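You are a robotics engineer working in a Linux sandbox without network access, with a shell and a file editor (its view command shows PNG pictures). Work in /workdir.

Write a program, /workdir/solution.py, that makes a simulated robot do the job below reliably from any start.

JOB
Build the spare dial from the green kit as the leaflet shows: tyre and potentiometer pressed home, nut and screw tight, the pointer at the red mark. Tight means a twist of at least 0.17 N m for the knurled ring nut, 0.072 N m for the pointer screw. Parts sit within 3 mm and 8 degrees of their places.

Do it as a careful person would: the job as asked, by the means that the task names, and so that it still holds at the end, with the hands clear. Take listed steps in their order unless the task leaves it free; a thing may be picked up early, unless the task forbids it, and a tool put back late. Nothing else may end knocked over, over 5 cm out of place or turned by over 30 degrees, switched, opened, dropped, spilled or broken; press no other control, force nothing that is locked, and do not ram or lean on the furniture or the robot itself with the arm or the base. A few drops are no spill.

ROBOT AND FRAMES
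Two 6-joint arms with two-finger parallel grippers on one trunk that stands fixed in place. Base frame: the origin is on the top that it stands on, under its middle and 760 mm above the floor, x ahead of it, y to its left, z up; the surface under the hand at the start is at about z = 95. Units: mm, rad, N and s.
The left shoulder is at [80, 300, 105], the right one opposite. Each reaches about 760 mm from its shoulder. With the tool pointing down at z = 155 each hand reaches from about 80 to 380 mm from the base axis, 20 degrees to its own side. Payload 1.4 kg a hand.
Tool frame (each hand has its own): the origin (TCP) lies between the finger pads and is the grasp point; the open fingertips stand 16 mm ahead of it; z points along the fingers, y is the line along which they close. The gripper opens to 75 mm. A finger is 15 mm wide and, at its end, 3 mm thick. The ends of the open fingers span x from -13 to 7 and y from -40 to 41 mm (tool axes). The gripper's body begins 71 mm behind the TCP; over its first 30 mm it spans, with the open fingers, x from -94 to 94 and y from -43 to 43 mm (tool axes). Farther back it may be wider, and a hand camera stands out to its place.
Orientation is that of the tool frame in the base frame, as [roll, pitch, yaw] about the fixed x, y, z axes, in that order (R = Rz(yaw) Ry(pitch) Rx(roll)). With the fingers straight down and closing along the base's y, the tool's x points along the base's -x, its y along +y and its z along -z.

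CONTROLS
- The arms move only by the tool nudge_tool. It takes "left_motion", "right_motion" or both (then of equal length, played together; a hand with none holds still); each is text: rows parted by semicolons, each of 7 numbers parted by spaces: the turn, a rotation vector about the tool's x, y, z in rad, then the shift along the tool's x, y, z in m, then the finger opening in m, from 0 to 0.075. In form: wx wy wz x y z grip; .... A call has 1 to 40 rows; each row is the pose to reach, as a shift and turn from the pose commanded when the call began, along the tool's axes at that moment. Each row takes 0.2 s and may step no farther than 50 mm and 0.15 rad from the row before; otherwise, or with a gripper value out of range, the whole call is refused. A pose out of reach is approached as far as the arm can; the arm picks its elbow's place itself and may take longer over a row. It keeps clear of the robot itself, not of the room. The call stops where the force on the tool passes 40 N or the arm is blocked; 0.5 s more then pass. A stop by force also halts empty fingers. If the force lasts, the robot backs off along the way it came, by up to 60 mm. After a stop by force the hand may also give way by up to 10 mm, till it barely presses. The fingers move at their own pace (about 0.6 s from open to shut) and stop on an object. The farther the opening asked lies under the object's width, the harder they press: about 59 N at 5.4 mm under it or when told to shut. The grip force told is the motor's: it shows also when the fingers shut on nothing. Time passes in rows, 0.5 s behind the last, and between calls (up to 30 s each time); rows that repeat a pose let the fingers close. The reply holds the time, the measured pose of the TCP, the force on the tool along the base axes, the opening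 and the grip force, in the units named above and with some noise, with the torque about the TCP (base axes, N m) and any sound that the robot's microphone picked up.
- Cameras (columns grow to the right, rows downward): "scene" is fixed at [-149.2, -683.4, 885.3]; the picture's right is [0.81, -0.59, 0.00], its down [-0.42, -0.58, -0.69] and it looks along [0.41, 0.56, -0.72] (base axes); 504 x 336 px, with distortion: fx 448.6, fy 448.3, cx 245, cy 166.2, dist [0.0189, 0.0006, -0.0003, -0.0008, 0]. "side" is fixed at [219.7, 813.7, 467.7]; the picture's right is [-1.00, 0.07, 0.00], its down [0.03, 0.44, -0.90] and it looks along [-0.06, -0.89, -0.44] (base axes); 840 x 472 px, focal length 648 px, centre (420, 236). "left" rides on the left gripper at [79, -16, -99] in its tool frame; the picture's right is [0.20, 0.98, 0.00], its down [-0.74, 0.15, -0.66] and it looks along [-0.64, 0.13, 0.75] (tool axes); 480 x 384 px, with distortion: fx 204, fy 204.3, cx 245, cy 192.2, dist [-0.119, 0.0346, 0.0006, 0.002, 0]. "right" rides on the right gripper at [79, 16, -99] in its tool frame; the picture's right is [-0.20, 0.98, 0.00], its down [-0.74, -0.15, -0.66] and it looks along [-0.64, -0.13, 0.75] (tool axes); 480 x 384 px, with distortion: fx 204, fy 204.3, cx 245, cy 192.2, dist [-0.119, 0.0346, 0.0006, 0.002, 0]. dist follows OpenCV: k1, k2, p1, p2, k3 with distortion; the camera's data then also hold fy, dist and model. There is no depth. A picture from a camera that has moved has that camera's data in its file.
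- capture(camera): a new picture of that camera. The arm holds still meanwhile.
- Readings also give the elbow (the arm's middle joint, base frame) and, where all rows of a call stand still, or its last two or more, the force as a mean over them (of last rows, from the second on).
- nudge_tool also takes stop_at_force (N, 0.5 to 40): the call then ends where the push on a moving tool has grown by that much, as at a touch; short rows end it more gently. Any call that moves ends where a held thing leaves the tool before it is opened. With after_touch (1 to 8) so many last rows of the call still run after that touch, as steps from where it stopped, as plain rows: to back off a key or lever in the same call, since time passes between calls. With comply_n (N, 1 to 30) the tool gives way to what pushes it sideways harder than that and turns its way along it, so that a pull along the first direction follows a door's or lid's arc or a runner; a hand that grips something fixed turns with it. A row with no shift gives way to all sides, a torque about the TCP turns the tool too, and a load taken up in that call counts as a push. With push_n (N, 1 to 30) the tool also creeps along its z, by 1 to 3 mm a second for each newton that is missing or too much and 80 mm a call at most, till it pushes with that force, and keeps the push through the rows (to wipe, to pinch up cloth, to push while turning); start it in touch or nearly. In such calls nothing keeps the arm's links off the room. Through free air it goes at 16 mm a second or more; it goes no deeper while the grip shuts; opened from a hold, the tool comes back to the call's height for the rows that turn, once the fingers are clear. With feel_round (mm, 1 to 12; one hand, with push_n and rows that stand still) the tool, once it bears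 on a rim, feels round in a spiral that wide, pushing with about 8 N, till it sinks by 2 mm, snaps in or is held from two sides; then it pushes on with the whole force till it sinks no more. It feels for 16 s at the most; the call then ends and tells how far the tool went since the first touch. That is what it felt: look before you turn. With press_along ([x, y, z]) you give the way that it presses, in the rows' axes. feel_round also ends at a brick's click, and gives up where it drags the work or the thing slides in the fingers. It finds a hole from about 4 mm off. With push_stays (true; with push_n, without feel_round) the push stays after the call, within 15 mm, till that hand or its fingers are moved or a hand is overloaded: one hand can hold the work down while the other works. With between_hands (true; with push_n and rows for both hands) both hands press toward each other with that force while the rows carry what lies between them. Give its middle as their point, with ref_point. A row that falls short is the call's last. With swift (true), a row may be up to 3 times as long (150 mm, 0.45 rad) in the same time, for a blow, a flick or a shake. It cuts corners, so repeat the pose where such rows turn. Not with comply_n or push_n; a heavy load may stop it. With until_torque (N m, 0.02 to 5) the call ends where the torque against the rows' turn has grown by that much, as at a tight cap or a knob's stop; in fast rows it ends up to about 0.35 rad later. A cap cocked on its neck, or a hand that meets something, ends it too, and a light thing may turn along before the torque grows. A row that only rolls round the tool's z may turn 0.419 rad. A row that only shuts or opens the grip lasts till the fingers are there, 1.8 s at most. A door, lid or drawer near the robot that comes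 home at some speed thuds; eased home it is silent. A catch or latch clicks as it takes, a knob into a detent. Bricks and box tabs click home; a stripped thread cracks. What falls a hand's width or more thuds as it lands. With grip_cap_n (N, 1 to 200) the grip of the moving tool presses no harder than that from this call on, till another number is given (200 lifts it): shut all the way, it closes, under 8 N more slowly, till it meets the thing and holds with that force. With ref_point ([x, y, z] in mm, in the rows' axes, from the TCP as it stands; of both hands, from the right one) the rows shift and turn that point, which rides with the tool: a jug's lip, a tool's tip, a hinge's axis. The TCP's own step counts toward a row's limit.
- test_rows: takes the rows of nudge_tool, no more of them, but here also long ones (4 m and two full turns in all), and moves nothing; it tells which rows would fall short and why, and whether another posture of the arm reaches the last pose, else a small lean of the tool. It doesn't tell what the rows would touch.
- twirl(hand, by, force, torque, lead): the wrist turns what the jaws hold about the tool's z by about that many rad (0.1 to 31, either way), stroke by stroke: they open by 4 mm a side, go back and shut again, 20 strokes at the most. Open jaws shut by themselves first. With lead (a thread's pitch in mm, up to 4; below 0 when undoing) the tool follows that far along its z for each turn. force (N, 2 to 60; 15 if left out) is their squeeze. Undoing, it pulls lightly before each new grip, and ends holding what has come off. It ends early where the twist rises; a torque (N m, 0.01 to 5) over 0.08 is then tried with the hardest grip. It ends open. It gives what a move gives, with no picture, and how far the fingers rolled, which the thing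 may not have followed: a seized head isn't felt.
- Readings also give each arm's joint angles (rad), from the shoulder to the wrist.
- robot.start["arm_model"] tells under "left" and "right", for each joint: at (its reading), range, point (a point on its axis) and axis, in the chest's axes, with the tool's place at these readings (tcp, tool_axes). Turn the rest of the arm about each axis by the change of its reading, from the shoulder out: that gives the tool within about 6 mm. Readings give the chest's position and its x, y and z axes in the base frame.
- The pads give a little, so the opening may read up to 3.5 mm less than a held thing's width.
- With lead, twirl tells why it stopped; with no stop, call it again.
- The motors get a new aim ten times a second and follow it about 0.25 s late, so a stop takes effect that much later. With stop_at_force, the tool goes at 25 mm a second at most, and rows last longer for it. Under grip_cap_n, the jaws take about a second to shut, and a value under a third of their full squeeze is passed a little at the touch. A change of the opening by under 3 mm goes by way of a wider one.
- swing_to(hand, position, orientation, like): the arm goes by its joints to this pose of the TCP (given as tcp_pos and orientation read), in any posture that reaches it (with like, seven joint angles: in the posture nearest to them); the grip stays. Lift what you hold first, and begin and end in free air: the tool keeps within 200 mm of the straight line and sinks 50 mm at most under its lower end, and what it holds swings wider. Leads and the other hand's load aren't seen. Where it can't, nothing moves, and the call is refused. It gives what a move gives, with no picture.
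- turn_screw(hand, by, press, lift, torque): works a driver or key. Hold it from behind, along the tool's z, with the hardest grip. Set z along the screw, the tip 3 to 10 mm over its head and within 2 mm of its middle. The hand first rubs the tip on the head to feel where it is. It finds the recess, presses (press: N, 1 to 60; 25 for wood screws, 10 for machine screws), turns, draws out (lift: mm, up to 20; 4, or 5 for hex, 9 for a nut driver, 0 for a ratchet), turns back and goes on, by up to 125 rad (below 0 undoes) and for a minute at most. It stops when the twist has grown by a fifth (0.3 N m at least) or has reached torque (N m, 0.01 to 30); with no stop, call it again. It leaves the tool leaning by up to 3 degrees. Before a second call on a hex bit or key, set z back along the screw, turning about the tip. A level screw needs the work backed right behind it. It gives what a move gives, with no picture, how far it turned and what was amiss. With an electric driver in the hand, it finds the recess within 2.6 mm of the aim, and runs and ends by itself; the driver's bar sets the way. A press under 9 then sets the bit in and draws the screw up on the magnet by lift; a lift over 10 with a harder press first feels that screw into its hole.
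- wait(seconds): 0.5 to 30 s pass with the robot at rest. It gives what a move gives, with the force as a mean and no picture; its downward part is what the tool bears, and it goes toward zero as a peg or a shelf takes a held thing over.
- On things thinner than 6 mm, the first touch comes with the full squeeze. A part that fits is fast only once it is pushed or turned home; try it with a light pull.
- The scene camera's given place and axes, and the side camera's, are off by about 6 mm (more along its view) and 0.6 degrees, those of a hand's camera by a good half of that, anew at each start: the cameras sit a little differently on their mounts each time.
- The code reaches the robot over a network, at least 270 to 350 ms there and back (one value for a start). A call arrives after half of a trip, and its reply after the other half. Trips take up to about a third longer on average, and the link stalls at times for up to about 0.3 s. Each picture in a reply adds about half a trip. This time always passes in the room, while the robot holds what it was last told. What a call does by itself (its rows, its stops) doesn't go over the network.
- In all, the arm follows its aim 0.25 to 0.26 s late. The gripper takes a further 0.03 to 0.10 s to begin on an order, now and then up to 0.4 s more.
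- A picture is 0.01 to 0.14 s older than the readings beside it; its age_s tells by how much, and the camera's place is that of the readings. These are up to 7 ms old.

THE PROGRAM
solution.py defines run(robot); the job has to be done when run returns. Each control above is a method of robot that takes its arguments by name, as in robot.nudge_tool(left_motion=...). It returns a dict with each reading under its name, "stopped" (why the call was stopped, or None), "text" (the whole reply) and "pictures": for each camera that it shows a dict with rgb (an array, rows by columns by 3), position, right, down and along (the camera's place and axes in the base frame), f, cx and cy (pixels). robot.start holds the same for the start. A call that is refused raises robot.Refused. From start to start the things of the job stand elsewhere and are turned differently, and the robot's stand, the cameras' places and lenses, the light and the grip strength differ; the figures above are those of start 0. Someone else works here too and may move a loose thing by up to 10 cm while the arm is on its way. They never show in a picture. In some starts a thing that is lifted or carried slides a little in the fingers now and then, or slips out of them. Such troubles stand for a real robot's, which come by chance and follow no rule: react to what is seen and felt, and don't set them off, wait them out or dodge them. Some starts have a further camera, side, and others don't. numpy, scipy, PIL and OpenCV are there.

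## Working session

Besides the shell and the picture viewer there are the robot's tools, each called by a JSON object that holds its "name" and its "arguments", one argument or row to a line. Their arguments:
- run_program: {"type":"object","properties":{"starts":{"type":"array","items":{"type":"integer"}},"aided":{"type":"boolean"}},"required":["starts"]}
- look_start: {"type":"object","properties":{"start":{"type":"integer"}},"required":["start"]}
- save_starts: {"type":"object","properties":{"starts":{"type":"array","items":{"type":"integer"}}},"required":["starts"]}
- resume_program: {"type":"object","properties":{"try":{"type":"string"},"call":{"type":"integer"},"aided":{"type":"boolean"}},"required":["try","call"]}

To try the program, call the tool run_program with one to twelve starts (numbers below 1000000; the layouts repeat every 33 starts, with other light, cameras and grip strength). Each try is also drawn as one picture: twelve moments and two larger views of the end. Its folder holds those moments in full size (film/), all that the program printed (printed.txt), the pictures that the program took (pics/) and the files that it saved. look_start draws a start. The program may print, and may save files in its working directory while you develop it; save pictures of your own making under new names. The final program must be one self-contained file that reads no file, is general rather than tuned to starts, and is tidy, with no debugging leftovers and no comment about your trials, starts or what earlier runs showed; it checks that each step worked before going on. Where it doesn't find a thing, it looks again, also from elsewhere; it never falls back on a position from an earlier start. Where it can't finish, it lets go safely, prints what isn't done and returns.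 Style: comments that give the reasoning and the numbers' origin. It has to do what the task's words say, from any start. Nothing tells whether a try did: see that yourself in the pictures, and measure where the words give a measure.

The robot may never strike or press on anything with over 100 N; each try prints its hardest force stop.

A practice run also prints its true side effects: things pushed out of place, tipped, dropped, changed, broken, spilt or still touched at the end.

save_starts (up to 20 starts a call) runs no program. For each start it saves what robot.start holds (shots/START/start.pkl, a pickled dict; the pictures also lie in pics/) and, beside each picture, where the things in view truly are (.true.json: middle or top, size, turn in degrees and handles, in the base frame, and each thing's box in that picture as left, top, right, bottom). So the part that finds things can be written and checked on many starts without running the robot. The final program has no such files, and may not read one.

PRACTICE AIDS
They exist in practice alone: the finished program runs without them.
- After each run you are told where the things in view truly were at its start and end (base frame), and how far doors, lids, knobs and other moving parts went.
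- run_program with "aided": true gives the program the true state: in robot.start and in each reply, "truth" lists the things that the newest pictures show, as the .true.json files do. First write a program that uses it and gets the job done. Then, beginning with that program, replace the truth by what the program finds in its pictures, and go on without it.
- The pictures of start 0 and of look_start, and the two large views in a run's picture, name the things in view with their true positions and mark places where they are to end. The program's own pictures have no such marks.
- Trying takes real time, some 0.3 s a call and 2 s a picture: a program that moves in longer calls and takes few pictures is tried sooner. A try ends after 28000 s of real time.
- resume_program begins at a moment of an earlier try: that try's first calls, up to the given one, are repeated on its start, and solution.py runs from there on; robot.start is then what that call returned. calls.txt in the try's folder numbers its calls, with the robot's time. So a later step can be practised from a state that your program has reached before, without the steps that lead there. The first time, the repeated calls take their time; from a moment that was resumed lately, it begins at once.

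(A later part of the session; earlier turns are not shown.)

View /workdir/v/a.png

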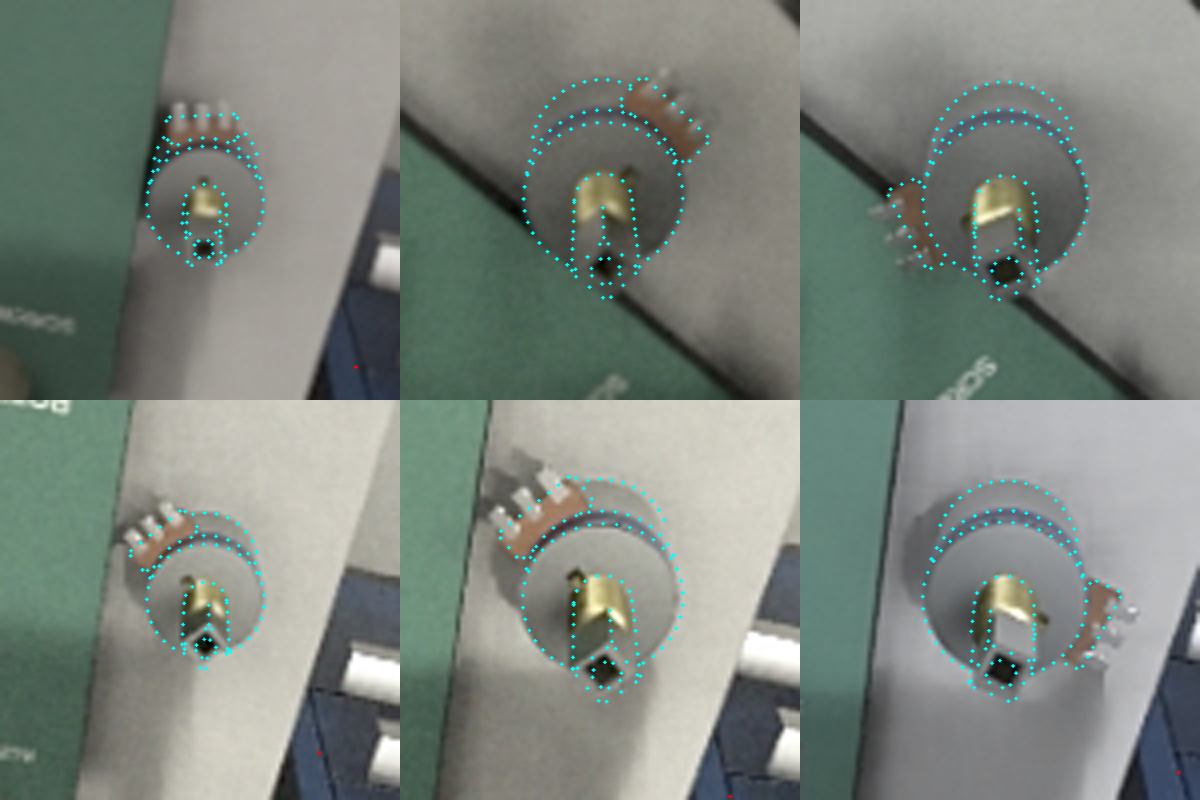

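```bash
cd /workdir; ls -la . src dev; wc -l src/*; cat src/a_core.py src/b_board.py
```

```text
.:
total 100
drwxr-xr-x 11 agent agent  4096 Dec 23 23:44 .
drwxr-xr-x 22 root  root   4096 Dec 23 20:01 ..
drwxr-xr-x  2 agent agent  4096 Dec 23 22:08 __pycache__
drwxr-xr-x  2 agent agent  4096 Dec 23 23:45 dev
drwxr-xr-x  3 agent agent  4096 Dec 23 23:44 old
drwxr-xr-x  2 agent agent  4096 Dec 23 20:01 pics
drwxr-xr-x 18 agent agent  4096 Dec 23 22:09 runs
drwxr-xr-x 35 agent agent  4096 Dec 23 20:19 shots
-rw-r--r--  1 agent agent 55265 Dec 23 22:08 solution.py
drwxr-xr-x  2 agent agent  4096 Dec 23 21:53 src
drwxr-xr-x  3 agent agent  4096 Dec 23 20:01 start0
drwxr-xr-x  2 agent agent  4096 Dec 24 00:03 v

dev:
total 98848
drwxr-xr-x  2 agent agent     4096 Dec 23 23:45 .
drwxr-xr-x 11 agent agent     4096 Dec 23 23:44 ..
-rw-r--r--  1 agent agent     5562 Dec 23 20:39 Ts1.pkl
-rw-r--r--  1 agent agent     5852 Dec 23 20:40 Ts2.pkl
-rw-r--r--  1 agent agent     1968 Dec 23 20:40 armfit.py
-rw-r--r--  1 agent agent      460 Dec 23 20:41 armfit2.py
-rw-r--r--  1 agent agent     1628 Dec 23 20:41 armfit3.py
-rw-r--r--  1 agent agent  8078528 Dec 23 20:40 atlas.npy
-rw-r--r--  1 agent agent     3195 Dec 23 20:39 ba1.py
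-rw-r--r--  1 agent agent     2303 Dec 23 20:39 ba2.py
-rw-r--r--  1 agent agent     2162 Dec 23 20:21 base0.py
-rw-r--r--  1 agent agent     1680 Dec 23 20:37 cam0.py
-rw-r--r--  1 agent agent     3057 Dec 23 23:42 dims.py
-rw-r--r--  1 agent agent     1645 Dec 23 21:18 dv.py
-rw-r--r--  1 agent agent     1192 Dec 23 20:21 e1.py
-rw-r--r--  1 agent agent     2959 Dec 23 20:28 e2.py
-rw-r--r--  1 agent agent     2031 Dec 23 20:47 e3.py
-rw-r--r--  1 agent agent     1533 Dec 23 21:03 e4.py
-rw-r--r--  1 agent agent     4172 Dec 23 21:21 e5.py
-rw-r--r--  1 agent agent     2334 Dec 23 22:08 e6.py
-rw-r--r--  1 agent agent     2895 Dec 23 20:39 edge0.py
-rw-r--r--  1 agent agent     2855 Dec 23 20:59 fing.pkl
-rw-r--r--  1 agent agent      637 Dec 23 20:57 fing0.py
-rw-r--r--  1 agent agent     3623 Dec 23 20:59 fing1.py
-rw-r--r--  1 agent agent     1715 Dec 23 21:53 fixed.py
-rw-r--r--  1 agent agent     1746 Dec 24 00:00 fnd.py
-rw-r--r--  1 agent agent     1482 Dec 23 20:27 kin0.py
-rw-r--r--  1 agent agent     1781 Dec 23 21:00 kp.py
-rw-r--r--  1 agent agent     1579 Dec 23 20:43 labels.txt
-rwxr-xr-x  1 agent agent      161 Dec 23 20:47 mk.sh
-rw-r--r--  1 agent agent     1961 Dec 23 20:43 mklabels.py
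-rw-r--r--  1 agent agent      873 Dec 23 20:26 mont.py
-rw-r--r--  1 agent agent     2122 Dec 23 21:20 rec.py
-rw-r--r--  1 agent agent     1955 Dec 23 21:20 sim.py
-rw-r--r--  1 agent agent      584 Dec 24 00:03 t.py
-rw-r--r--  1 agent agent 92983671 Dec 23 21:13 views5.pkl

src:
total 76
drwxr-xr-x  2 agent agent  4096 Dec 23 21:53 .
drwxr-xr-x 11 agent agent  4096 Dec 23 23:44 ..
-rw-r--r--  1 agent agent  7737 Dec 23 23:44 a_core.py
-rw-r--r--  1 agent agent  7844 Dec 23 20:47 b_board.py
-rw-r--r--  1 agent agent 13152 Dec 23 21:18 c_arm.py
-rw-r--r--  1 agent agent  9259 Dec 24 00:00 d_shapes.py
-rw-r--r--  1 agent agent 12202 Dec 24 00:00 e_see.py
-rw-r--r--  1 agent agent  8183 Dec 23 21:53 f_cell.py
-rw-r--r--  1 agent agent  2932 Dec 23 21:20 g_plan.py
  203 src/a_core.py
  147 src/b_board.py
  277 src/c_arm.py
  191 src/d_shapes.py
  240 src/e_see.py
  149 src/f_cell.py
   56 src/g_plan.py
 1263 total
import copy
from dataclasses import dataclass

import cv2
import numpy as np
from scipy.spatial.transform import Rotation

DEG = np.pi / 180
EX, EY, EZ = np.eye(3)


class Trouble(Exception):
    """A step that cannot be finished as things stand."""


# ---------------------------------------------------------------------------- geometry

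def pose(p=(0, 0, 0), R=None):
    T = np.eye(4)
    T[:3, 3] = p
    if R is not None:
        T[:3, :3] = R
    return T


def inv(T):
    return pose(-T[:3, :3].T @ T[:3, 3], T[:3, :3].T)


def rot(v):
    return cv2.Rodrigues(np.asarray(v, float))[0]


def turn_of(R):
    return Rotation.from_matrix(R).as_rotvec()


def apply(T, P):
    return np.asarray(P, float) @ T[:3, :3].T + T[:3, 3]


def moved(T, x):
    """T shifted by x[:3] and turned about its own origin by x[3:], both in the outer frame."""
    return pose(T[:3, 3] + x[:3], rot(x[3:6]) @ T[:3, :3])


def shifted(T, d):
    return pose(T[:3, 3] + d, T[:3, :3])


def between(A, B):
    """The x for which moved(A, x) is B."""
    return np.r_[B[:3, 3] - A[:3, 3], turn_of(B[:3, :3] @ A[:3, :3].T)]


def upright(p, yaw=0.0):
    return pose(p, rot(EZ * yaw))


def pointing_down(p, yaw=0.0, pitch=0.0):
    """A tool pose. Its camera looks toward the heading yaw; pitch tips the fingers that way."""
    return pose(p, rot(EZ * yaw) @ rot(-EY * pitch) @ np.diag([-1.0, 1, -1]))


def yaw_of(T):
    return np.arctan2(T[1, 0] - T[0, 1], T[0, 0] + T[1, 1])


def heading_of(tool):
    return np.arctan2(-tool[0, 1], tool[1, 1])


def tilt_of(T):
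    return np.arccos(np.clip(T[2, 2], -1, 1))


def wrap(a, period=2 * np.pi):
    return (a + period / 2) % period - period / 2


def norm(v):
    return np.linalg.norm(v, axis=-1)


def spread(shift, turn):
    """A pose's covariance from its deviations in mm and in degrees."""
    return np.diag(np.r_[np.ones(3) * shift, np.ones(3) * turn * DEG] ** 2)


# ---------------------------------------------------------------------------- pictures

class View:
    """A picture with its lens. T is the camera's pose, at first as the robot tells it."""

    def __init__(self, picture):
        self.rgb = np.ascontiguousarray(picture['rgb'])
        self.img = cv2.GaussianBlur(self.rgb.astype(np.float32), (0, 0), 0.5)
        self.size = np.array(self.rgb.shape[1::-1])
        axes = np.array([picture['right'], picture['down'], picture['along']], float).T
        self.T = pose(picture['position'], Rotation.from_matrix(axes).as_matrix())
        self.f = np.array([picture['f'], picture.get('fy', picture['f'])], float)
        self.centre = np.array([picture['cx'], picture['cy']]) - 0.5
        self.dist = np.array(picture.get('dist', np.zeros(5)), float)
        self.hidden = np.zeros(self.rgb.shape[:2], np.uint8)   # pixels that show the gripper

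    def project(self, P, T=None):
        T = self.T if T is None else T
        X = (np.asarray(P, float) - T[:3, 3]) @ T[:3, :3]
        depth = np.maximum(X[..., 2], 0.4 * norm(X[..., :2]) + 1e-6)   # behind: far off the picture
        x, y = X[..., 0] / depth, X[..., 1] / depth
        k1, k2, p1, p2, k3 = self.dist
        r2 = x * x + y * y
        k = 1 + r2 * (k1 + r2 * (k2 + r2 * k3))
        u = x * k + 2 * p1 * x * y + p2 * (r2 + 2 * x * x)
        v = y * k + p1 * (r2 + 2 * y * y) + 2 * p2 * x * y
        return np.stack([u, v], -1) * self.f + self.centre

    def on_plane(self, uv, z):
        """Where the rays of these pixels meet the level plane at height z."""
        n = (np.asarray(uv, float) - self.centre) / self.f
        m = cv2.undistortPointsIter(n.reshape(-1, 1, 2), np.eye(3), self.dist, None, None,
                                    (cv2.TERM_CRITERIA_COUNT, 30, 0)).reshape(n.shape)
        ray = np.concatenate([m, np.ones(m.shape[:-1] + (1,))], -1) @ self.T[:3, :3].T
        return self.T[:3, 3] + ray * (z - self.T[2, 3]) / np.minimum(ray[..., 2:], -1e-6)

    def shows(self, uv, margin=3):
        inside = ((uv >= margin) & (uv <= self.size - 1 - margin)).all(-1)
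        at = np.clip(np.round(uv), 0, self.size - 1).astype(int)
        return inside & (self.hidden[at[..., 1], at[..., 0]] == 0)

    def colours(self, uv, img=None):
        img = self.img if img is None else img
        flat = np.asarray(uv, np.float32).reshape(len(uv), -1, 2)
        out = cv2.remap(img, flat[..., 0], flat[..., 1], cv2.INTER_LINEAR,
                        borderMode=cv2.BORDER_REPLICATE)
        return out.reshape(np.shape(uv)[:-1] + img.shape[2:])


def greenness(c):
    """0.15 to 0.3 on the board in any light, about 0 on everything that touches it."""
    return (c[..., 1] - c[..., 0]) / (c[..., 1] + c[..., 0] + 10)


def across(view, P, D, T=None):
    """The pixels of edge points P with tangents D, and their normals (to the right as seen)."""
    uv = view.project(P, T)
    t = view.project(P + 0.2 * D, T) - uv
    t /= norm(t)[:, None] + 1e-9
    return uv, np.stack([-t[:, 1], t[:, 0]], 1)


def find_edges(view, uv, n, reach, test=None):
    """Each pixel's offset along n to the best step of colour within reach, and that step's strength.

    test(before, behind) may rule steps out by the colours on their two sides."""
    s = np.arange(-reach - 2, reach + 2.01, 0.25)
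    side = np.array([-1.0, 0, 1])[:, None] * np.stack([-n[:, 1], n[:, 0]], 1)[:, None, None]
    profile = view.colours(uv[:, None, None] + s[:, None, None] * n[:, None, None] + side).mean(2)
    step = norm(profile[:, 11:-5] - profile[:, 5:-11])             # over 1.5 px, the lens's blur
    before, behind, s = profile[:, :-16], profile[:, 16:], s[8:-8]
    strength = step / (norm(before + behind) / 2 + 25)
    good = strength > 0.035                                        # the grain gives up to 0.03
    good[:, [0, -1]] = False
    good[:, 1:-1] &= (step[:, 1:-1] >= step[:, :-2]) & (step[:, 1:-1] > step[:, 2:])
    if test is not None:
        good &= test(before, behind)
    score = good * np.minimum(strength, 0.2) * np.exp(-0.5 * (s / (0.7 * reach)) ** 2)
    i, k = np.arange(len(uv)), np.clip(score.argmax(1), 1, len(s) - 2)
    a, b, c = step[i, k - 1], step[i, k], step[i, k + 1]
    offset = s[k] + 0.25 * np.clip(0.5 * (a - c) / np.minimum(a - 2 * b + c, -1e-6), -1, 1)
    return offset, strength[i, k] * good[i, k]


def fit_pose(prior, cov, measure, reaches, start=None):
    """The pose that agrees best with a prior and with marks found in pictures.

    measure(T, reach) gives a function of the pose that tells each mark's error in px, and the
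    marks' deviations. Returns the pose, the information from the marks alone and their errors."""
    T = prior if start is None else start
    stiffness = np.linalg.inv(cov)
    probes = np.diag([0.05, 0.05, 0.05, 5e-4, 5e-4, 5e-4])
    for reach in reaches:
        errors, sigma = measure(T, reach)
        for _ in range(4):
            e = errors(T)
            J = np.stack([(errors(moved(T, d)) - e) / d.sum() for d in probes], 1)
            weight = 1 / (1 + (e / max(0.4, reach / 5)) ** 2) / (sigma * max(1, reach / 3)) ** 2
            info = J.T @ (J * weight[:, None])
            T = moved(T, np.linalg.solve(info + stiffness,
                                         stiffness @ between(T, prior) - J.T @ (weight * e)))
    return T, info, errors(T)


def line(a, b, step=2.5, trim=1.0):
    """Points and tangents along a straight edge, without its very ends."""
    a, b = np.array(a, float), np.array(b, float)
    length = norm(b - a)
    along = np.linspace(trim, length - trim, max(2, int((length - 2 * trim) / step) + 1))
    return a + along[:, None] * (b - a) / length, np.tile((b - a) / length, (len(along), 1))


def joined(pieces):
    return [np.concatenate(column) for column in zip(*pieces)]


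# ---------------------------------------------------------------------------- the kit's board
# Everything is planned in the kit's frame: origin on the bench under the hub, x toward the
# leaflet, y to the left. The measures come from fitting edges in many hand-camera pictures.

BOARD = (-85.0, 125.0, -250.0, 250.0)    # x from, x to, y from, y to
BOARD_TOP = 12.0
NEST = (48.5, 53.5, 25.5, 8.0, 17.0)     # its four corners: outer x, outer y, length, width, top
# The printed words: text, middle x, middle y, type size (mm to the em).
WORDS = [('DIAL', 114.0, 15.5, 17.4), ('KIT', 114.0, -22.0, 17.4), ('SCALE', 22.0, 119.0, 9.6),
         ('SCREWDRIVER', 39.5, 209.5, 7.0), ('POINTER', 27.0, -125.5, 9.8),
         ('POTENTIOMETER', -69.5, 201.0, 7.7), ('TYRE', -69.5, 119.0, 9.6),
         ('WASHER', -70.0, -100.0, 9.6), ('RING NUT', -70.0, -158.0, 9.6),
         ('SCREW', -69.5, -212.0, 9.6)]
# The print is a bold grotesque; these are its letters' widths in thousandths of an em.
LETTER_WIDTH = dict(E=667, G=778, I=278, L=611, M=833, O=778, P=667, S=667, T=611, V=667, W=944,
                    Y=667, **{' ': 278})


def word_points(text, x, y, size):
    """Points that cover the ink of a printed word, drawn with OpenCV's stroke font."""
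    scale, strips = 0.03, []                       # px to a thousandth of an em
    for letter in text:
        width = LETTER_WIDTH.get(letter, 722)
        left = 5 if letter in 'ATVWY' else 45 if letter in 'CGOS' else 70
        right = 70 if letter in 'HIMNU' else 45 if letter in 'CDEGOPS' else 10
        strip = np.zeros((round(716 * scale), round(width * scale)), np.uint8)
        if letter != ' ':
            ink = cv2.putText(np.zeros((160, 160), np.uint8), letter, (25, 130), 0, 4, 255, 19)
            u, v, w, h = cv2.boundingRect(ink)
            a, b = round(left * scale), round((width - right) * scale)
            strip[:, a:b] = cv2.resize(ink[v:v + h, u:u + w], (b - a, len(strip)),
                                       interpolation=cv2.INTER_AREA)
        strips.append(strip)
    ink = np.hstack(strips)
    at = (np.argwhere(ink > 127) + 0.5 - np.array(ink.shape) / 2) * size / 1000 / scale
    return np.c_[x - at[:, 0], y - at[:, 1], np.full(len(at), BOARD_TOP)]


WORD_POINTS = [word_points(*word) for word in WORDS]


def find_word(view, points, T, reach):
    """How far the word is, in px, from where the camera pose T shows it; None if it isn't seen."""
    uv = view.project(points, T)
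    if not view.shows(uv, reach + 4).all() or np.linalg.eigvalsh(np.cov(uv.T))[0] < 0.8:
        return None
    low = np.floor(uv.min(0)).astype(int) - 3
    size = np.ceil(uv.max(0)).astype(int) + 4 - low
    fine = np.zeros(size[::-1] * 4, np.float32)
    at = ((uv - low + 0.5) * 4).astype(int)
    np.add.at(fine, (at[:, 1], at[:, 0]), 1)
    ink = cv2.resize(cv2.GaussianBlur(fine, (0, 0), 3.4), tuple(size), interpolation=cv2.INTER_AREA)
    outline = cv2.fillConvexPoly(np.zeros(size[::-1], np.uint8),
                                 cv2.convexHull(np.round(uv - low).astype(np.int32)), 1)
    outline = cv2.dilate(outline, np.ones((5, 5), np.uint8))
    (u0, v0), (u1, v1) = low - reach, low + size + reach
    if min(u0, v0) < 0 or u1 > view.size[0] or v1 > view.size[1]:
        return None
    window = np.log(view.img[v0:v1, u0:u1, 0] + 20)    # red parts white from green best
    match = np.nan_to_num(cv2.matchTemplate(window, ink, cv2.TM_CCOEFF_NORMED, mask=outline),
                          posinf=0, neginf=0)
    v, u = np.unravel_index(match.argmax(), match.shape)
    if match[v, u] < 0.65 or min(u, v) == 0 or max(u, v) == 2 * reach:
        return None
    m = match[v - 1:v + 2, u - 1:u + 2].astype(float)
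    mixed = (m[0, 0] + m[2, 2] - m[0, 2] - m[2, 0]) / 4
    curve = np.array([[m[1, 0] - 2 * m[1, 1] + m[1, 2], mixed],
                      [mixed, m[0, 1] - 2 * m[1, 1] + m[2, 1]]]) - 1e-4 * np.eye(2)
    peak = -np.linalg.solve(curve, np.array([m[1, 2] - m[1, 0], m[2, 1] - m[0, 1]]) / 2)
    return np.array([u, v]) - reach + np.clip(peak, -1, 1)


def board_edges(eye):
    """Where the green ends, seen from eye: the board's rim and the nest. Green lies on the left."""
    x0, x1, y0, y1 = BOARD
    corners = [(x, y, BOARD_TOP) for x, y in ((x0, y0), (x1, y0), (x1, y1), (x0, y1))]
    pieces = [line(a, b, 6, 3) for a, b in zip(corners, corners[1:] + corners[:1])]
    X, Y, length, width, top = NEST
    for sx, sy in ((1, 1), (1, -1), (-1, 1), (-1, -1)):
        path = np.array([(X - length, Y - width), (X - length, Y), (X, Y), (X, Y - length),
                         (X - width, Y - length)])[::sx * sy] * (sx, sy)
        for a, b in zip(path, path[1:]):
            faces_eye = (a[1] - b[1]) * (eye[0] - a[0]) + (b[0] - a[0]) * (eye[1] - a[1]) > 0
            z = BOARD_TOP if faces_eye else top
            pieces.append(line((*a, z), (*b, z), 2.2, 2.5))
    return joined(pieces)


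def board_marks(view, T, reach):
    """The board's edges and words as found in the picture: point, pixel, normal and deviation."""
    P, D = board_edges(T[:3, 3])
    uv, n = across(view, P, D, T)
    seen = view.shows(uv)
    marks = [(np.zeros((0, 3)), np.zeros((0, 2)), np.zeros((0, 2)), np.zeros(0))]
    if seen.any():
        P, uv, n = P[seen], uv[seen], n[seen]
        offset, strength = find_edges(view, uv, n, reach,
                                      lambda a, b: greenness(a) - greenness(b) > 0.06)
        # Edges are found to 0.15 px, but neighbours err alike, so each counts for less.
        marks.append([a[strength > 0] for a in
                      (P, uv + offset[:, None] * n, n, np.full(len(P), 0.7))])
    for points in WORD_POINTS:
        offset = find_word(view, points, T, int(reach) + 1)
        if offset is not None:
            middle = np.tile(points.mean(0), (2, 1))
            marks.append((middle, view.project(middle, T) + offset, np.eye(2), np.full(2, 0.2)))
    return joined(marks)


def fit_board(view, T, cov, reaches, start=None):
    """The camera's pose in the kit's frame, its information, and how many marks agree with it."""
    def measure(T, reach):
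        P, uv, n, sigma = board_marks(view, T, reach)
        return lambda T: ((view.project(P, T) - uv) * n).sum(1), sigma

    T, info, errors = fit_pose(T, cov, measure, reaches, start)
    return T, info, int((np.abs(errors) < 0.7).sum())


def find_board(views, within=900):
    """The kit's frame in the views' frame, from the green that they show, or None."""
    cell = 3.0
    xs = ys = np.arange(-within - 270, within + 270, cell)
    grid = np.stack(np.broadcast_arrays(xs[:, None], ys, BOARD_TOP), -1)
    evidence = np.zeros(grid.shape[:2], np.float32)
    for view in views:
        uv = view.project(grid)
        c, seen = view.colours(uv), view.shows(uv)
        if seen.any():
            c = c / np.median(c[seen], 0) * 100         # most of the bench is grey
            green = (greenness(c) > 0.1) & (c[..., 1] > c[..., 2])
            evidence += seen * np.where(green, 1, -0.25)    # an arm may hide the green
    best = (0, None)
    r = np.arange(-100, 101) * cell
    for yaw in np.arange(-60, 61, 2) * DEG:
        x = r[:, None] * np.cos(yaw) + r * np.sin(yaw)
        y = r * np.cos(yaw) - r[:, None] * np.sin(yaw)
        outside = np.max([BOARD[0] - x, x - BOARD[1], BOARD[2] - y, y - BOARD[3]], 0)
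        nest = (np.abs(x) < NEST[0] - 8) & (np.abs(y) < NEST[1] - 8)
        shape = np.where(nest, -2, np.where(outside < 0, 1, -2.0 * (outside < 25)))
        score = cv2.filter2D(evidence, -1, shape.astype(np.float32), borderType=cv2.BORDER_CONSTANT)
        i, j = np.unravel_index(score.argmax(), score.shape)
        if score[i, j] > max(best[0], 1000):            # a tenth of the board, seen once
            best = (score[i, j], upright((xs[i], ys[j], 0), yaw))
    return best[1]
```

```bash
cd /workdir; cat src/c_arm.py src/d_shapes.py
```

```text
# ---------------------------------------------------------------------------- the arms

JOINTS = [0, 1, 3, 4, 5, 6]     # the readings list a seventh joint, which does not move
OPEN = 75.0
WRIST = (-44.0, 0.0, -165.0)    # where the last two axes meet, in the tool's frame


# A finger's corners in the tool's frame, y counted outward from half the opening; fitted to its
# outline at several openings. The pad is a blade, 15 mm wide at the tip, that widens toward -x.
FINGER = np.array([(7.26, -0.42, 15.46), (7.09, 2.77, 15.46), (7.03, 7.52, -10.9),
                   (6.95, 23.93, -50.0), (8.49, 2.91, -45.0), (-7.26, -0.05, 14.91),
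                   (-45.61, 1.79, -30.0), (8.0, 27.0, -62.0), (8.0, 0.0, -62.0), (-80.0, 0.0, -70.0)])


def finger(sign, width):
    return (FINGER + (0, width / 2, 0)) * (1, sign, 1)


def finger_edges(width, eye):
    """The fingers' outlines as seen from eye, with the finger on the left of each piece."""
    pieces = []
    for sign in (-1, 1):
        corners, facing = finger(sign, width), width / 2 - sign * eye[1]
        rims = [(6, 5), (5, 0)] if facing > 8 else [(4, 0)] if facing < -5 else []
        for a, b in [(1, 2), (2, 3)] + rims:
            pieces.append(line(*corners[[a, b][::-sign]], 3, 3))
    return joined(pieces)


def hide(view, points, T=None, margin=2):
    """Marks the pixels that a convex thing with these corners covers."""
    hull = cv2.convexHull(np.round(view.project(points, T)).astype(np.int32))
    cv2.fillConvexPoly(view.hidden, hull, 1)
    cv2.polylines(view.hidden, [hull], True, 1, 2 * margin + 1)


class Chain:
    """An arm's kinematics in the base frame, as the robot tells them."""

    def __init__(self, start, side):
        model = start['arm_model'][side]
        chest = pose(start['chest position'], np.array(start['chest axes']).T)
        self.zero = np.array(model['at'])[JOINTS]
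        self.limits = np.array(model['range'])[JOINTS]
        self.points = apply(chest, np.array(model['point'])[JOINTS])
        axes = np.array(model['axis'])[JOINTS] @ chest[:3, :3].T
        self.axes = axes / norm(axes)[:, None]
        axes = Rotation.from_matrix(np.array(model['tool_axes']).T).as_matrix()
        self.tool = chest @ pose(model['tcp'], axes)

    def forward(self, q):
        """The tool's pose, and a point on each joint's axis and that axis."""
        R, p, points, axes = np.eye(3), np.zeros(3), np.empty((6, 3)), np.empty((6, 3))
        for i, angle in enumerate(q - self.zero):
            points[i], axes[i] = R @ self.points[i] + p, R @ self.axes[i]
            R = R @ rot(self.axes[i] * angle)
            p = points[i] - R @ self.points[i]
        return pose(p, R) @ self.tool, points, axes

    def inverse(self, T, q):
        """The joint angles for the tool pose T that lie next to q, or None."""
        q = np.array(q, float)
        scale = np.array([1, 1, 1, 200, 200, 200.0])     # weighs a rad like the wrist's length
        for _ in range(25):
            at, points, axes = self.forward(q)
            error = between(at, T) * scale
            if norm(error) < 0.02:
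                return q
            J = np.hstack([np.cross(axes, at[:3, 3] - points), axes]).T * scale[:, None]
            step = np.linalg.solve(J.T @ J + 4 * np.eye(6), J.T @ error)
            q += step * min(1, 0.5 / np.abs(step).max())
        return None

    def guess(self, T):
        """Joint angles with the elbow up, and the waist and roll about right for the pose T."""
        x, y, _ = apply(T, WRIST) - self.points[0]
        bearing = np.arctan2(y, x)
        roll = wrap(bearing - heading_of(T)) * np.sign(self.axes[5] @ self.tool[:3, 2])
        return np.array([bearing * np.sign(self.axes[0, 2]), 0.5, 1.6, 1.2, np.pi / 2, roll])

    def leeway(self, q):
        return np.minimum(q - self.limits[:, 0], self.limits[:, 1] - q).min()


class Hand:
    """One arm. It learns from every picture of the board where its tool truly is.

    A Kalman filter holds what parts the readings from the truth: the kit's place as this arm
    meets it, each joint's offset, the sag of the three joints that carry weight, the camera's
    seat, and a remainder (play in the joints) that fades as the arm moves on."""

    BASE, OFFSET, SAG, SEAT, REST = (slice(0, 6), slice(6, 12), slice(12, 15), slice(15, 21),
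                                     slice(21, 27))
    REST_SPREAD = spread(1.0, 0.2)

    def __init__(self, robot, side, kit):
        self.robot, self.side = robot, side
        self.chain = Chain(robot.start, side)
        self.base = inv(kit)
        self.state = np.zeros(27)
        self.cov = np.diag(np.r_[[25, 25, 10], np.array([0.4, 0.4, 3]) * DEG,
                                 np.array([1.5, 2, 2, 3, 2.5, 2]) * DEG,
                                 np.array([0.5, 0.5, 1]) * DEG,
                                 np.full(3, 3.5), np.full(3, 0.35 * DEG), np.ones(6)] ** 2)
        self.cov[self.REST, self.REST] = self.REST_SPREAD
        self.q, self.held, self.seatings = None, None, 0
        self.note(robot.start)
        self.aim = self.read
        self.opening = self.width
        self.lens = inv(self.read) @ View(robot.start['pictures'][side]).T

    # -- where the hand is

    def note(self, reply):
        """Takes in a reply's readings."""
        get = lambda name: reply[f'{self.side}_{name}']
        self.reply, self.width, self.force = reply, get('width'), np.array(get('force'))
        self.read = pose(get('tcp_pos'), Rotation.from_euler('xyz', get('orientation')).as_matrix())
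        coarse = np.array(get('joint angles'))[JOINTS]
        q = self.chain.inverse(self.read, coarse)
        q = coarse if q is None else q
        if self.q is not None:
            kept = np.exp(-np.abs(q - self.q).sum() / 0.8)
            self.state[self.REST] *= kept
            self.cov[self.REST] *= kept
            self.cov[:, self.REST] *= kept
            self.cov[self.REST, self.REST] += (1 - kept ** 2) * self.REST_SPREAD
        self.q = q

    def true_pose(self, q, state=None):
        """The tool's pose in the kit's frame when the joints read q."""
        x = self.state if state is None else state
        T, points, axes = self.chain.forward(q)
        # The weight's lever about the shoulder, elbow and wrist, less its usual size.
        lever = np.cross(T[:3, 3] - 90 * T[:3, 2] - 40 * T[:3, 0] - points[1:4], -EZ)
        load = ((lever * axes[1:4]).sum(1) - (300, 250, 0)) / 150
        q = q + x[self.OFFSET] + np.r_[0, x[self.SAG] * load, 0, 0]
        T = moved(np.eye(4), x[self.BASE]) @ self.base @ self.chain.forward(q)[0]
        return moved(T, x[self.REST])

    def camera_seat(self, state=None):
        return moved(self.lens, (self.state if state is None else state)[self.SEAT])

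    @property
    def tool(self):
        return self.true_pose(self.q)

    def reading_for(self, T, q=None):
        """The joint readings near q at which the tool truly has the pose T; None if out of reach."""
        q = self.chain.guess(inv(self.base) @ T) if q is None else q
        for _ in range(5):
            error = inv(self.true_pose(q)) @ T
            if norm(error[:3, 3]) < 0.05 and norm(turn_of(error[:3, :3])) < 3e-4:
                break
            q = self.chain.inverse(self.chain.forward(q)[0] @ error, q)
            if q is None:
                return None
        return q if self.chain.leeway(q) > 0 else None

    def expect(self, model):
        """A pose that model(state) gives, its slopes by the state, and its covariance."""
        T = model(self.state)
        slopes = np.stack([between(T, model(self.state + d)) for d in np.eye(27) * 1e-4], 1) * 1e4
        return T, slopes, slopes @ self.cov @ slopes.T

    def learn(self, model, found, info):
        """Updates the state with a pose that was fitted under the prior from expect(model)."""
        T, slopes, cov = self.expect(model)
        gain = self.cov @ slopes.T @ np.linalg.inv(cov)
        for _ in range(3):
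            self.state = self.state + gain @ between(model(self.state), found)
        left = np.linalg.inv(np.linalg.inv(cov) + info)
        self.cov = self.cov - gain @ (cov - left) @ gain.T
        self.cov = (self.cov + self.cov.T) / 2

    def camera(self, state):
        return self.true_pose(self.q, state) @ self.camera_seat(state)

    def find_fingers(self, view):
        """Learns the camera's seat from the outlines of the fingers, which must be empty."""
        T, _, cov = self.expect(self.camera_seat)
        P, D = finger_edges(self.width, self.lens[:3, 3])

        def measure(T, reach):
            uv, n = across(view, P, D, T)
            offset, strength = find_edges(view, uv, n, reach, lambda a, b: (
                (greenness(b) - greenness(a) > 0.06) | (b.sum(-1) > 1.4 * a.sum(-1))))
            k, uv = strength > 0, uv + offset[:, None] * n
            return lambda T: ((view.project(P[k], T) - uv[k]) * n[k]).sum(1), np.full(k.sum(), 0.5)

        unsure = np.trace(cov[:3, :3]) > 2 ** 2
        found, info, errors = fit_pose(T, cov, measure, (16, 10, 6, 3, 2) if unsure else (3, 2))
        if (np.abs(errors) < 0.5).sum() > 0.6 * len(P):
            self.learn(self.camera_seat, found, info)
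            self.seatings += 1

    def hide_gripper(self, view):
        seat, margin = self.camera_seat(), 2 if self.seatings else 12
        for sign in (-1, 1):
            corners = finger(sign, self.width)
            hide(view, corners[[0, 1, 2, 4, 5, 6]], seat, margin)
            hide(view, corners[[2, 3, 4, 6, 7, 8, 9]], seat, margin)
        hide(view, [(x, y, z) for x in (-94, -5) for y in (-62, 62) for z in (-62, -130)], seat, margin)

    def locate(self, view):
        """Finds the camera's pose from the board in its picture; tells whether that worked."""
        T, _, cov = self.expect(self.camera)
        found, count = None, 0
        if np.trace(cov[:3, :3]) < 8 ** 2:
            found, info, count = fit_board(view, T, cov, (6, 3, 2))
        if count < 60:
            # Far from sure: begin also where the green as a whole puts the board.
            view.T = T
            kit = find_board([view], 150)
            for start in [T] + ([] if kit is None else [inv(kit) @ T]):
                wide = fit_board(view, T, cov, (22, 15, 10, 6, 3, 2), start)
                if wide[2] > count + 10:
                    found, info, count = wide
        error = np.zeros(6) if found is None else between(T, found)
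        view.located = count >= 40 and error @ np.linalg.solve(cov, error) < 100
        if view.located:
            self.learn(self.camera, found, info)
        view.T, view.tool = self.camera(self.state), self.tool
        return view.located

    def look(self):
        view = View(self.robot.capture(camera=self.side)['pictures'][self.side])
        if self.seatings < 4 and self.held is None and self.width > 30:
            self.find_fingers(view)
        self.hide_gripper(view)
        self.locate(view)
        return view

    # -- moving

    def send(self, aims, openings=None, **options):
        """Plays poses given in the readings' terms, a row each. Tells whether the call was stopped."""
        openings = [self.opening] * len(aims) if openings is None else openings
        rows = []
        for T, opening in zip(aims, openings):
            step = inv(self.aim) @ T
            numbers = np.r_[turn_of(step[:3, :3]), step[:3, 3] / 1000, np.clip(opening, 0, OPEN) / 1000]
            rows.append(' '.join(f'{v:.6f}' for v in numbers))
        reply = self.robot.nudge_tool(**{f'{self.side}_motion': '; '.join(rows)}, **options)
        self.note(reply)
        self.aim, self.opening = aims[-1], openings[-1]
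        if reply['stopped'] or 'out of reach' in reply['text'] or 'push_n' in options:
            self.aim = self.read        # the robot has changed its command to about this
        return bool(reply['stopped'])

    def trim(self):
        """Takes most of the lag after a free move as lasting; the rest is the friction's chance."""
        self.aim = moved(self.aim, 0.6 * between(self.aim, self.read))

    def go(self, T, speed=30.0, **options):
        """Straight to the true pose T, by speed mm a row. Tells whether the call was stopped."""
        q = self.reading_for(T, self.q)
        if q is None:
            raise Trouble(f'the {self.side} hand cannot reach a place')
        way = between(self.aim, self.chain.forward(q)[0])
        count = min(40, int(max(norm(way[:3]) / speed, norm(way[3:]) / 0.13)) + 1)
        stopped = self.send([moved(self.aim, way * k / count) for k in range(1, count + 1)], **options)
        self.trim()
        return stopped

    def settle(self, T, within=0.8, tries=4, point=(0, 0, 14)):
        """Goes to T until the given point of the tool is within so many mm of its place."""
        for _ in range(tries):
            error = apply(self.tool, point) - apply(T, point)
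            if norm(error * (1, 1, 0.7)) < within and norm(between(self.tool, T)[3:]) < DEG:
                break
            self.go(T, speed=12)

    def grip(self, opening, **options):
        self.send([self.aim], [opening], **options)


# ---------------------------------------------------------------------------- shapes

class Solid:
    """An upright prism. marked names its edges that show: b(ottom rim), t(op rim), s(ides)."""

    def __init__(self, z0, z1, colour, marked):
        self.z0, self.z1, self.colour, self.marked = z0, z1, colour, marked

    @property
    def rims(self):
        return [z for z, key in ((self.z0, 'b'), (self.z1, 't')) if key in self.marked]

    def raised(self, height):
        other = copy.copy(self)
        other.z0, other.z1 = self.z0 + height, self.z1 + height
        return other

    def stretch(self, eye, rays):
        """From and to which multiples of the rays they run between the solid's two heights."""
        t = (np.array([[self.z0], [self.z1]]) - eye[2]) / (rays[:, 2] + 1e-12)
        return t.min(0), t.max(0)


class Round(Solid):
    """A cylinder, or a ring where bore is given."""

    def __init__(self, radius, z0, z1, colour=None, marked='bts', bore=0.0, at=(0, 0)):
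        super().__init__(z0, z1, colour, marked)
        self.radius, self.bore, self.at = radius, bore, np.array(at, float)
        angles = np.arange(12) * np.pi / 6
        self.outline = self.at + radius * np.c_[np.cos(angles), np.sin(angles)]

    def sideways(self, xy):
        r = norm(xy - self.at)
        return np.maximum(r - self.radius, self.bore - r) if self.bore else r - self.radius

    def entry(self, eye, rays):
        """The multiple of each ray at which it first meets the solid; infinite for a miss."""
        o, d = eye[:2] - self.at, rays[:, :2]
        a, b = (d * d).sum(1) + 1e-12, d @ o

        def within(radius):
            root = b * b - a * (o @ o - radius ** 2)
            half = np.where(root > 0, np.sqrt(np.abs(root)), -np.inf)
            return (-b - half) / a, (-b + half) / a

        (t0, t1), (r0, r1), (b0, b1) = self.stretch(eye, rays), within(self.radius), within(self.bore)
        t = np.maximum(t0, r0)
        t = np.where((t > b0) & (t < b1), b1, t)
        return np.where(t < np.minimum(t1, r1), t, np.inf)

    def edges(self, eye, step):
        pieces = []
        for radius in (self.radius, self.bore)[:1 + (self.bore > 0)]:
            angles = np.linspace(0, 2 * np.pi, max(12, int(6 * radius / step)), endpoint=False)
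            out = np.c_[np.cos(angles), np.sin(angles), 0 * angles]
            pieces += [((*self.at, z) + radius * out, np.cross(EZ, out)) for z in self.rims]
        x, y = eye[:2] - self.at
        if 's' in self.marked and self.z1 - self.z0 > 3 and np.hypot(x, y) > 1.5 * self.radius:
            for a in np.arctan2(y, x) + np.array([-1, 1]) * np.arccos(self.radius / np.hypot(x, y)):
                p = self.at + self.radius * np.array([np.cos(a), np.sin(a)])
                pieces.append(line((*p, self.z0), (*p, self.z1), 1.5 * step))
        return pieces


class Block(Solid):
    """A prism over a convex outline, given anticlockwise."""

    def __init__(self, outline, z0, z1, colour=None, marked='bts'):
        super().__init__(z0, z1, colour, marked)
        self.outline = np.array(outline, float)
        sides = np.roll(self.outline, -1, 0) - self.outline
        self.normals = np.c_[sides[:, 1], -sides[:, 0]] / norm(sides)[:, None]
        self.levels = (self.outline * self.normals).sum(1)

    def sideways(self, xy):
        return (xy @ self.normals.T - self.levels).max(-1)

    def entry(self, eye, rays):
        rate = rays[:, :2] @ self.normals.T + 1e-12
        t, (t0, t1) = (self.levels - self.normals @ eye[:2]) / rate, self.stretch(eye, rays)
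        t0 = np.maximum(t0, np.where(rate < 0, t, -np.inf).max(1))
        return np.where(t0 < np.minimum(t1, np.where(rate > 0, t, np.inf).min(1)), t0, np.inf)

    def edges(self, eye, step):
        pieces = [line((*a, z), (*b, z), step) for z in self.rims
                  for a, b in zip(self.outline, np.roll(self.outline, -1, 0)) if norm(a - b) > 2.2]
        if 's' in self.marked and self.z1 - self.z0 > 4:
            pieces += [line((*p, self.z0), (*p, self.z1), 1.5 * step) for p in self.outline]
        return pieces


def box(x0, x1, y0, y1, *rest):
    return Block([(x0, y0), (x1, y0), (x1, y1), (x0, y1)], *rest)


def square(half, *rest):
    return box(-half, half, -half, half, *rest)


def oval(half, *rest):
    """A cross-section of the driver's handle, which is 0.72 times as thick as it is wide."""
    angles = (np.arange(14) + 0.5) * np.pi / 7
    return Block(np.c_[np.cos(angles), 0.72 * np.sin(angles)] * half * 1.02, *rest)


def distance(solids, P):
    """How far the points P lie outside the nearest of these solids; below 0 inside."""
    nearest = np.full(P.shape[:-1], 1e3)
    for solid in solids:
        a = solid.sideways(P[..., :2])
        b = np.maximum(solid.z0 - P[..., 2], P[..., 2] - solid.z1)
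        outside = np.hypot(np.maximum(a, 0), np.maximum(b, 0))
        nearest = np.minimum(nearest, outside + np.minimum(np.maximum(a, b), 0))
    return nearest


SQUARE = (0, 90, 180, 270)


@dataclass(eq=False)
class Part:
    """A thing of the kit. Its frame has the origin under its axis and, once it is mounted, lies
    like the kit's: keys toward +x, red mark and pointer toward +y."""

    name: str
    solids: list
    tips: float = 0         # the fingertips' height over its underside when it is held
    width: float = 0        # what the opening reads then
    opening: float = 0      # the opening to come in with
    entry: float = 0        # the height of its underside where it first meets the dial ...
    home: float = 0         # ... and where it is home
    press: float = 0        # the force in N that makes it snap home; 0 if it just slides on
    flats: tuple = ()       # the headings, in degrees, at which the pads meet flat sides
    keyed: bool = False     # it fits only when turned like the foot
    stand: tuple = None     # where the kit keeps it, if that is on a post or in a holder
    T: np.ndarray = None    # its pose as last seen; None while it is lost or in a hand
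    views: tuple = ()       # the pictures that show it at that pose

    @property
    def hull(self):
        return np.array([(*p, z) for s in self.solids for z in (s.z0, s.z1) for p in s.outline])

    def coloured(self, colour):
        return [solid for solid in self.solids if solid.colour == colour]


def kit_parts():
    """The parts in the leaflet's order. Their measures come from fitting these shapes to
    hand-camera pictures; holes that only show as dark patches are drawn as such."""
    return [
        Part('tyre', [Round(28.8, 1.6, 16.5, 'dark', 'bs', 19.8), Round(28, 16.5, 18, 'dark', 't', 19.8)],
             tips=3, width=56.3, opening=75, entry=36, home=18, press=25),
        Part('potentiometer',
             [Round(15.9, 0.8, 22.3, None, 'b'), Round(16, 22.3, 29, 'blue', 'b'),
              Round(16, 29, 29.7, None, 't'), Round(5.8, 29.7, 45, 'yellow', 'bs'),
              square(4.15, 45, 59.2, None, 'ts'),
              square(2.2, 58.9, 59.22, 'dark', 't'), box(15, 22, -9.5, 9.5, 21, 22.5, 'red', 't')],
             tips=46.5, width=8.1, opening=28, entry=36, home=18, press=25, flats=SQUARE, keyed=True),
        Part('scale', [Round(29.2, -0.3, 4, 'white', 'bt', 6.4), box(-1, 1, 21, 26.4, 3.9, 4.02, 'red', 't')],
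             tips=-3, width=56, opening=72, entry=77, home=48, keyed=True, stand=(68, 118, 24)),
        Part('washer', [Round(11.75, 0, 2, None, 't', 6.2)],
             tips=-1.5, width=22.2, opening=36, entry=77, home=52, stand=(-30, -100, 24)),
        Part('nut', [Round(12.3, 0.1, 9.2, 'yellow', 'bts', 6.35)],
             tips=2, width=23.6, opening=38, entry=77, home=61.6),
        Part('pointer', [square(9.65, 0.2, 15.1, 'yellow'), square(2.7, 14.9, 15.12, 'dark', 't'),
                         Block([(-3.5, 9), (3.5, 9), (1.2, 34.5), (-1.2, 34.5)], 0.1, 3.4, 'yellow')],
             tips=5.5, width=18.4, opening=36, entry=77, home=69, press=15, flats=SQUARE, keyed=True),
        Part('screw', [Round(2, 0, 9.8, None, 's'), Round(4.35, 9.8, 13.4, 'dark', 'bt')],
             tips=10.3, width=7.7, opening=20, entry=84, home=75, stand=(-30, -212, 20)),
        Part('screwdriver',
             [Round(1.5, 0, 6, None, ''), Round(2.5, 6, 44.5, None, 's'), oval(12.8, 44.5, 55, 'green', 'b'),
              oval(12.9, 55, 64, 'dark', 'b'), oval(15.3, 64, 75, 'dark', ''),
              oval(17, 75, 87, 'dark', ''), oval(17.1, 87, 90, 'green', 'b'), oval(12, 90, 96, 'green', '')],
             tips=44, width=24.3, opening=46, entry=89, home=12, flats=(0, 180), stand=(65, 212, 12))]


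FOOT = [box(-40, 40, -45, 45, 12, 18, None, 't'), Round(19.7, 18, 36, None, 't', 16.4)]
# What stands on the board, likewise measured: the nest, the posts of scale, washer and screw, the
# nut's peg and the driver's holder.
FITTINGS = [box(-49, 49, -54, 54, 0, 17), Round(12, 0, 24, at=(68, 118)),
            Round(8, 0, 24, at=(-30, -100)), Round(5, 24, 28, at=(-30, -100)),
            Round(7.5, 0, 30, at=(-30, -212)), Round(5, 0, 18, at=(-30, -156)),
            Round(14, 0, 50, at=(65, 212))]


def floor_under(P):
    """The height of the bench or the board under these points."""
    return BOARD_TOP * (box(*BOARD, 0, 0).sideways(np.asarray(P, float)[..., :2]) < 0)
```

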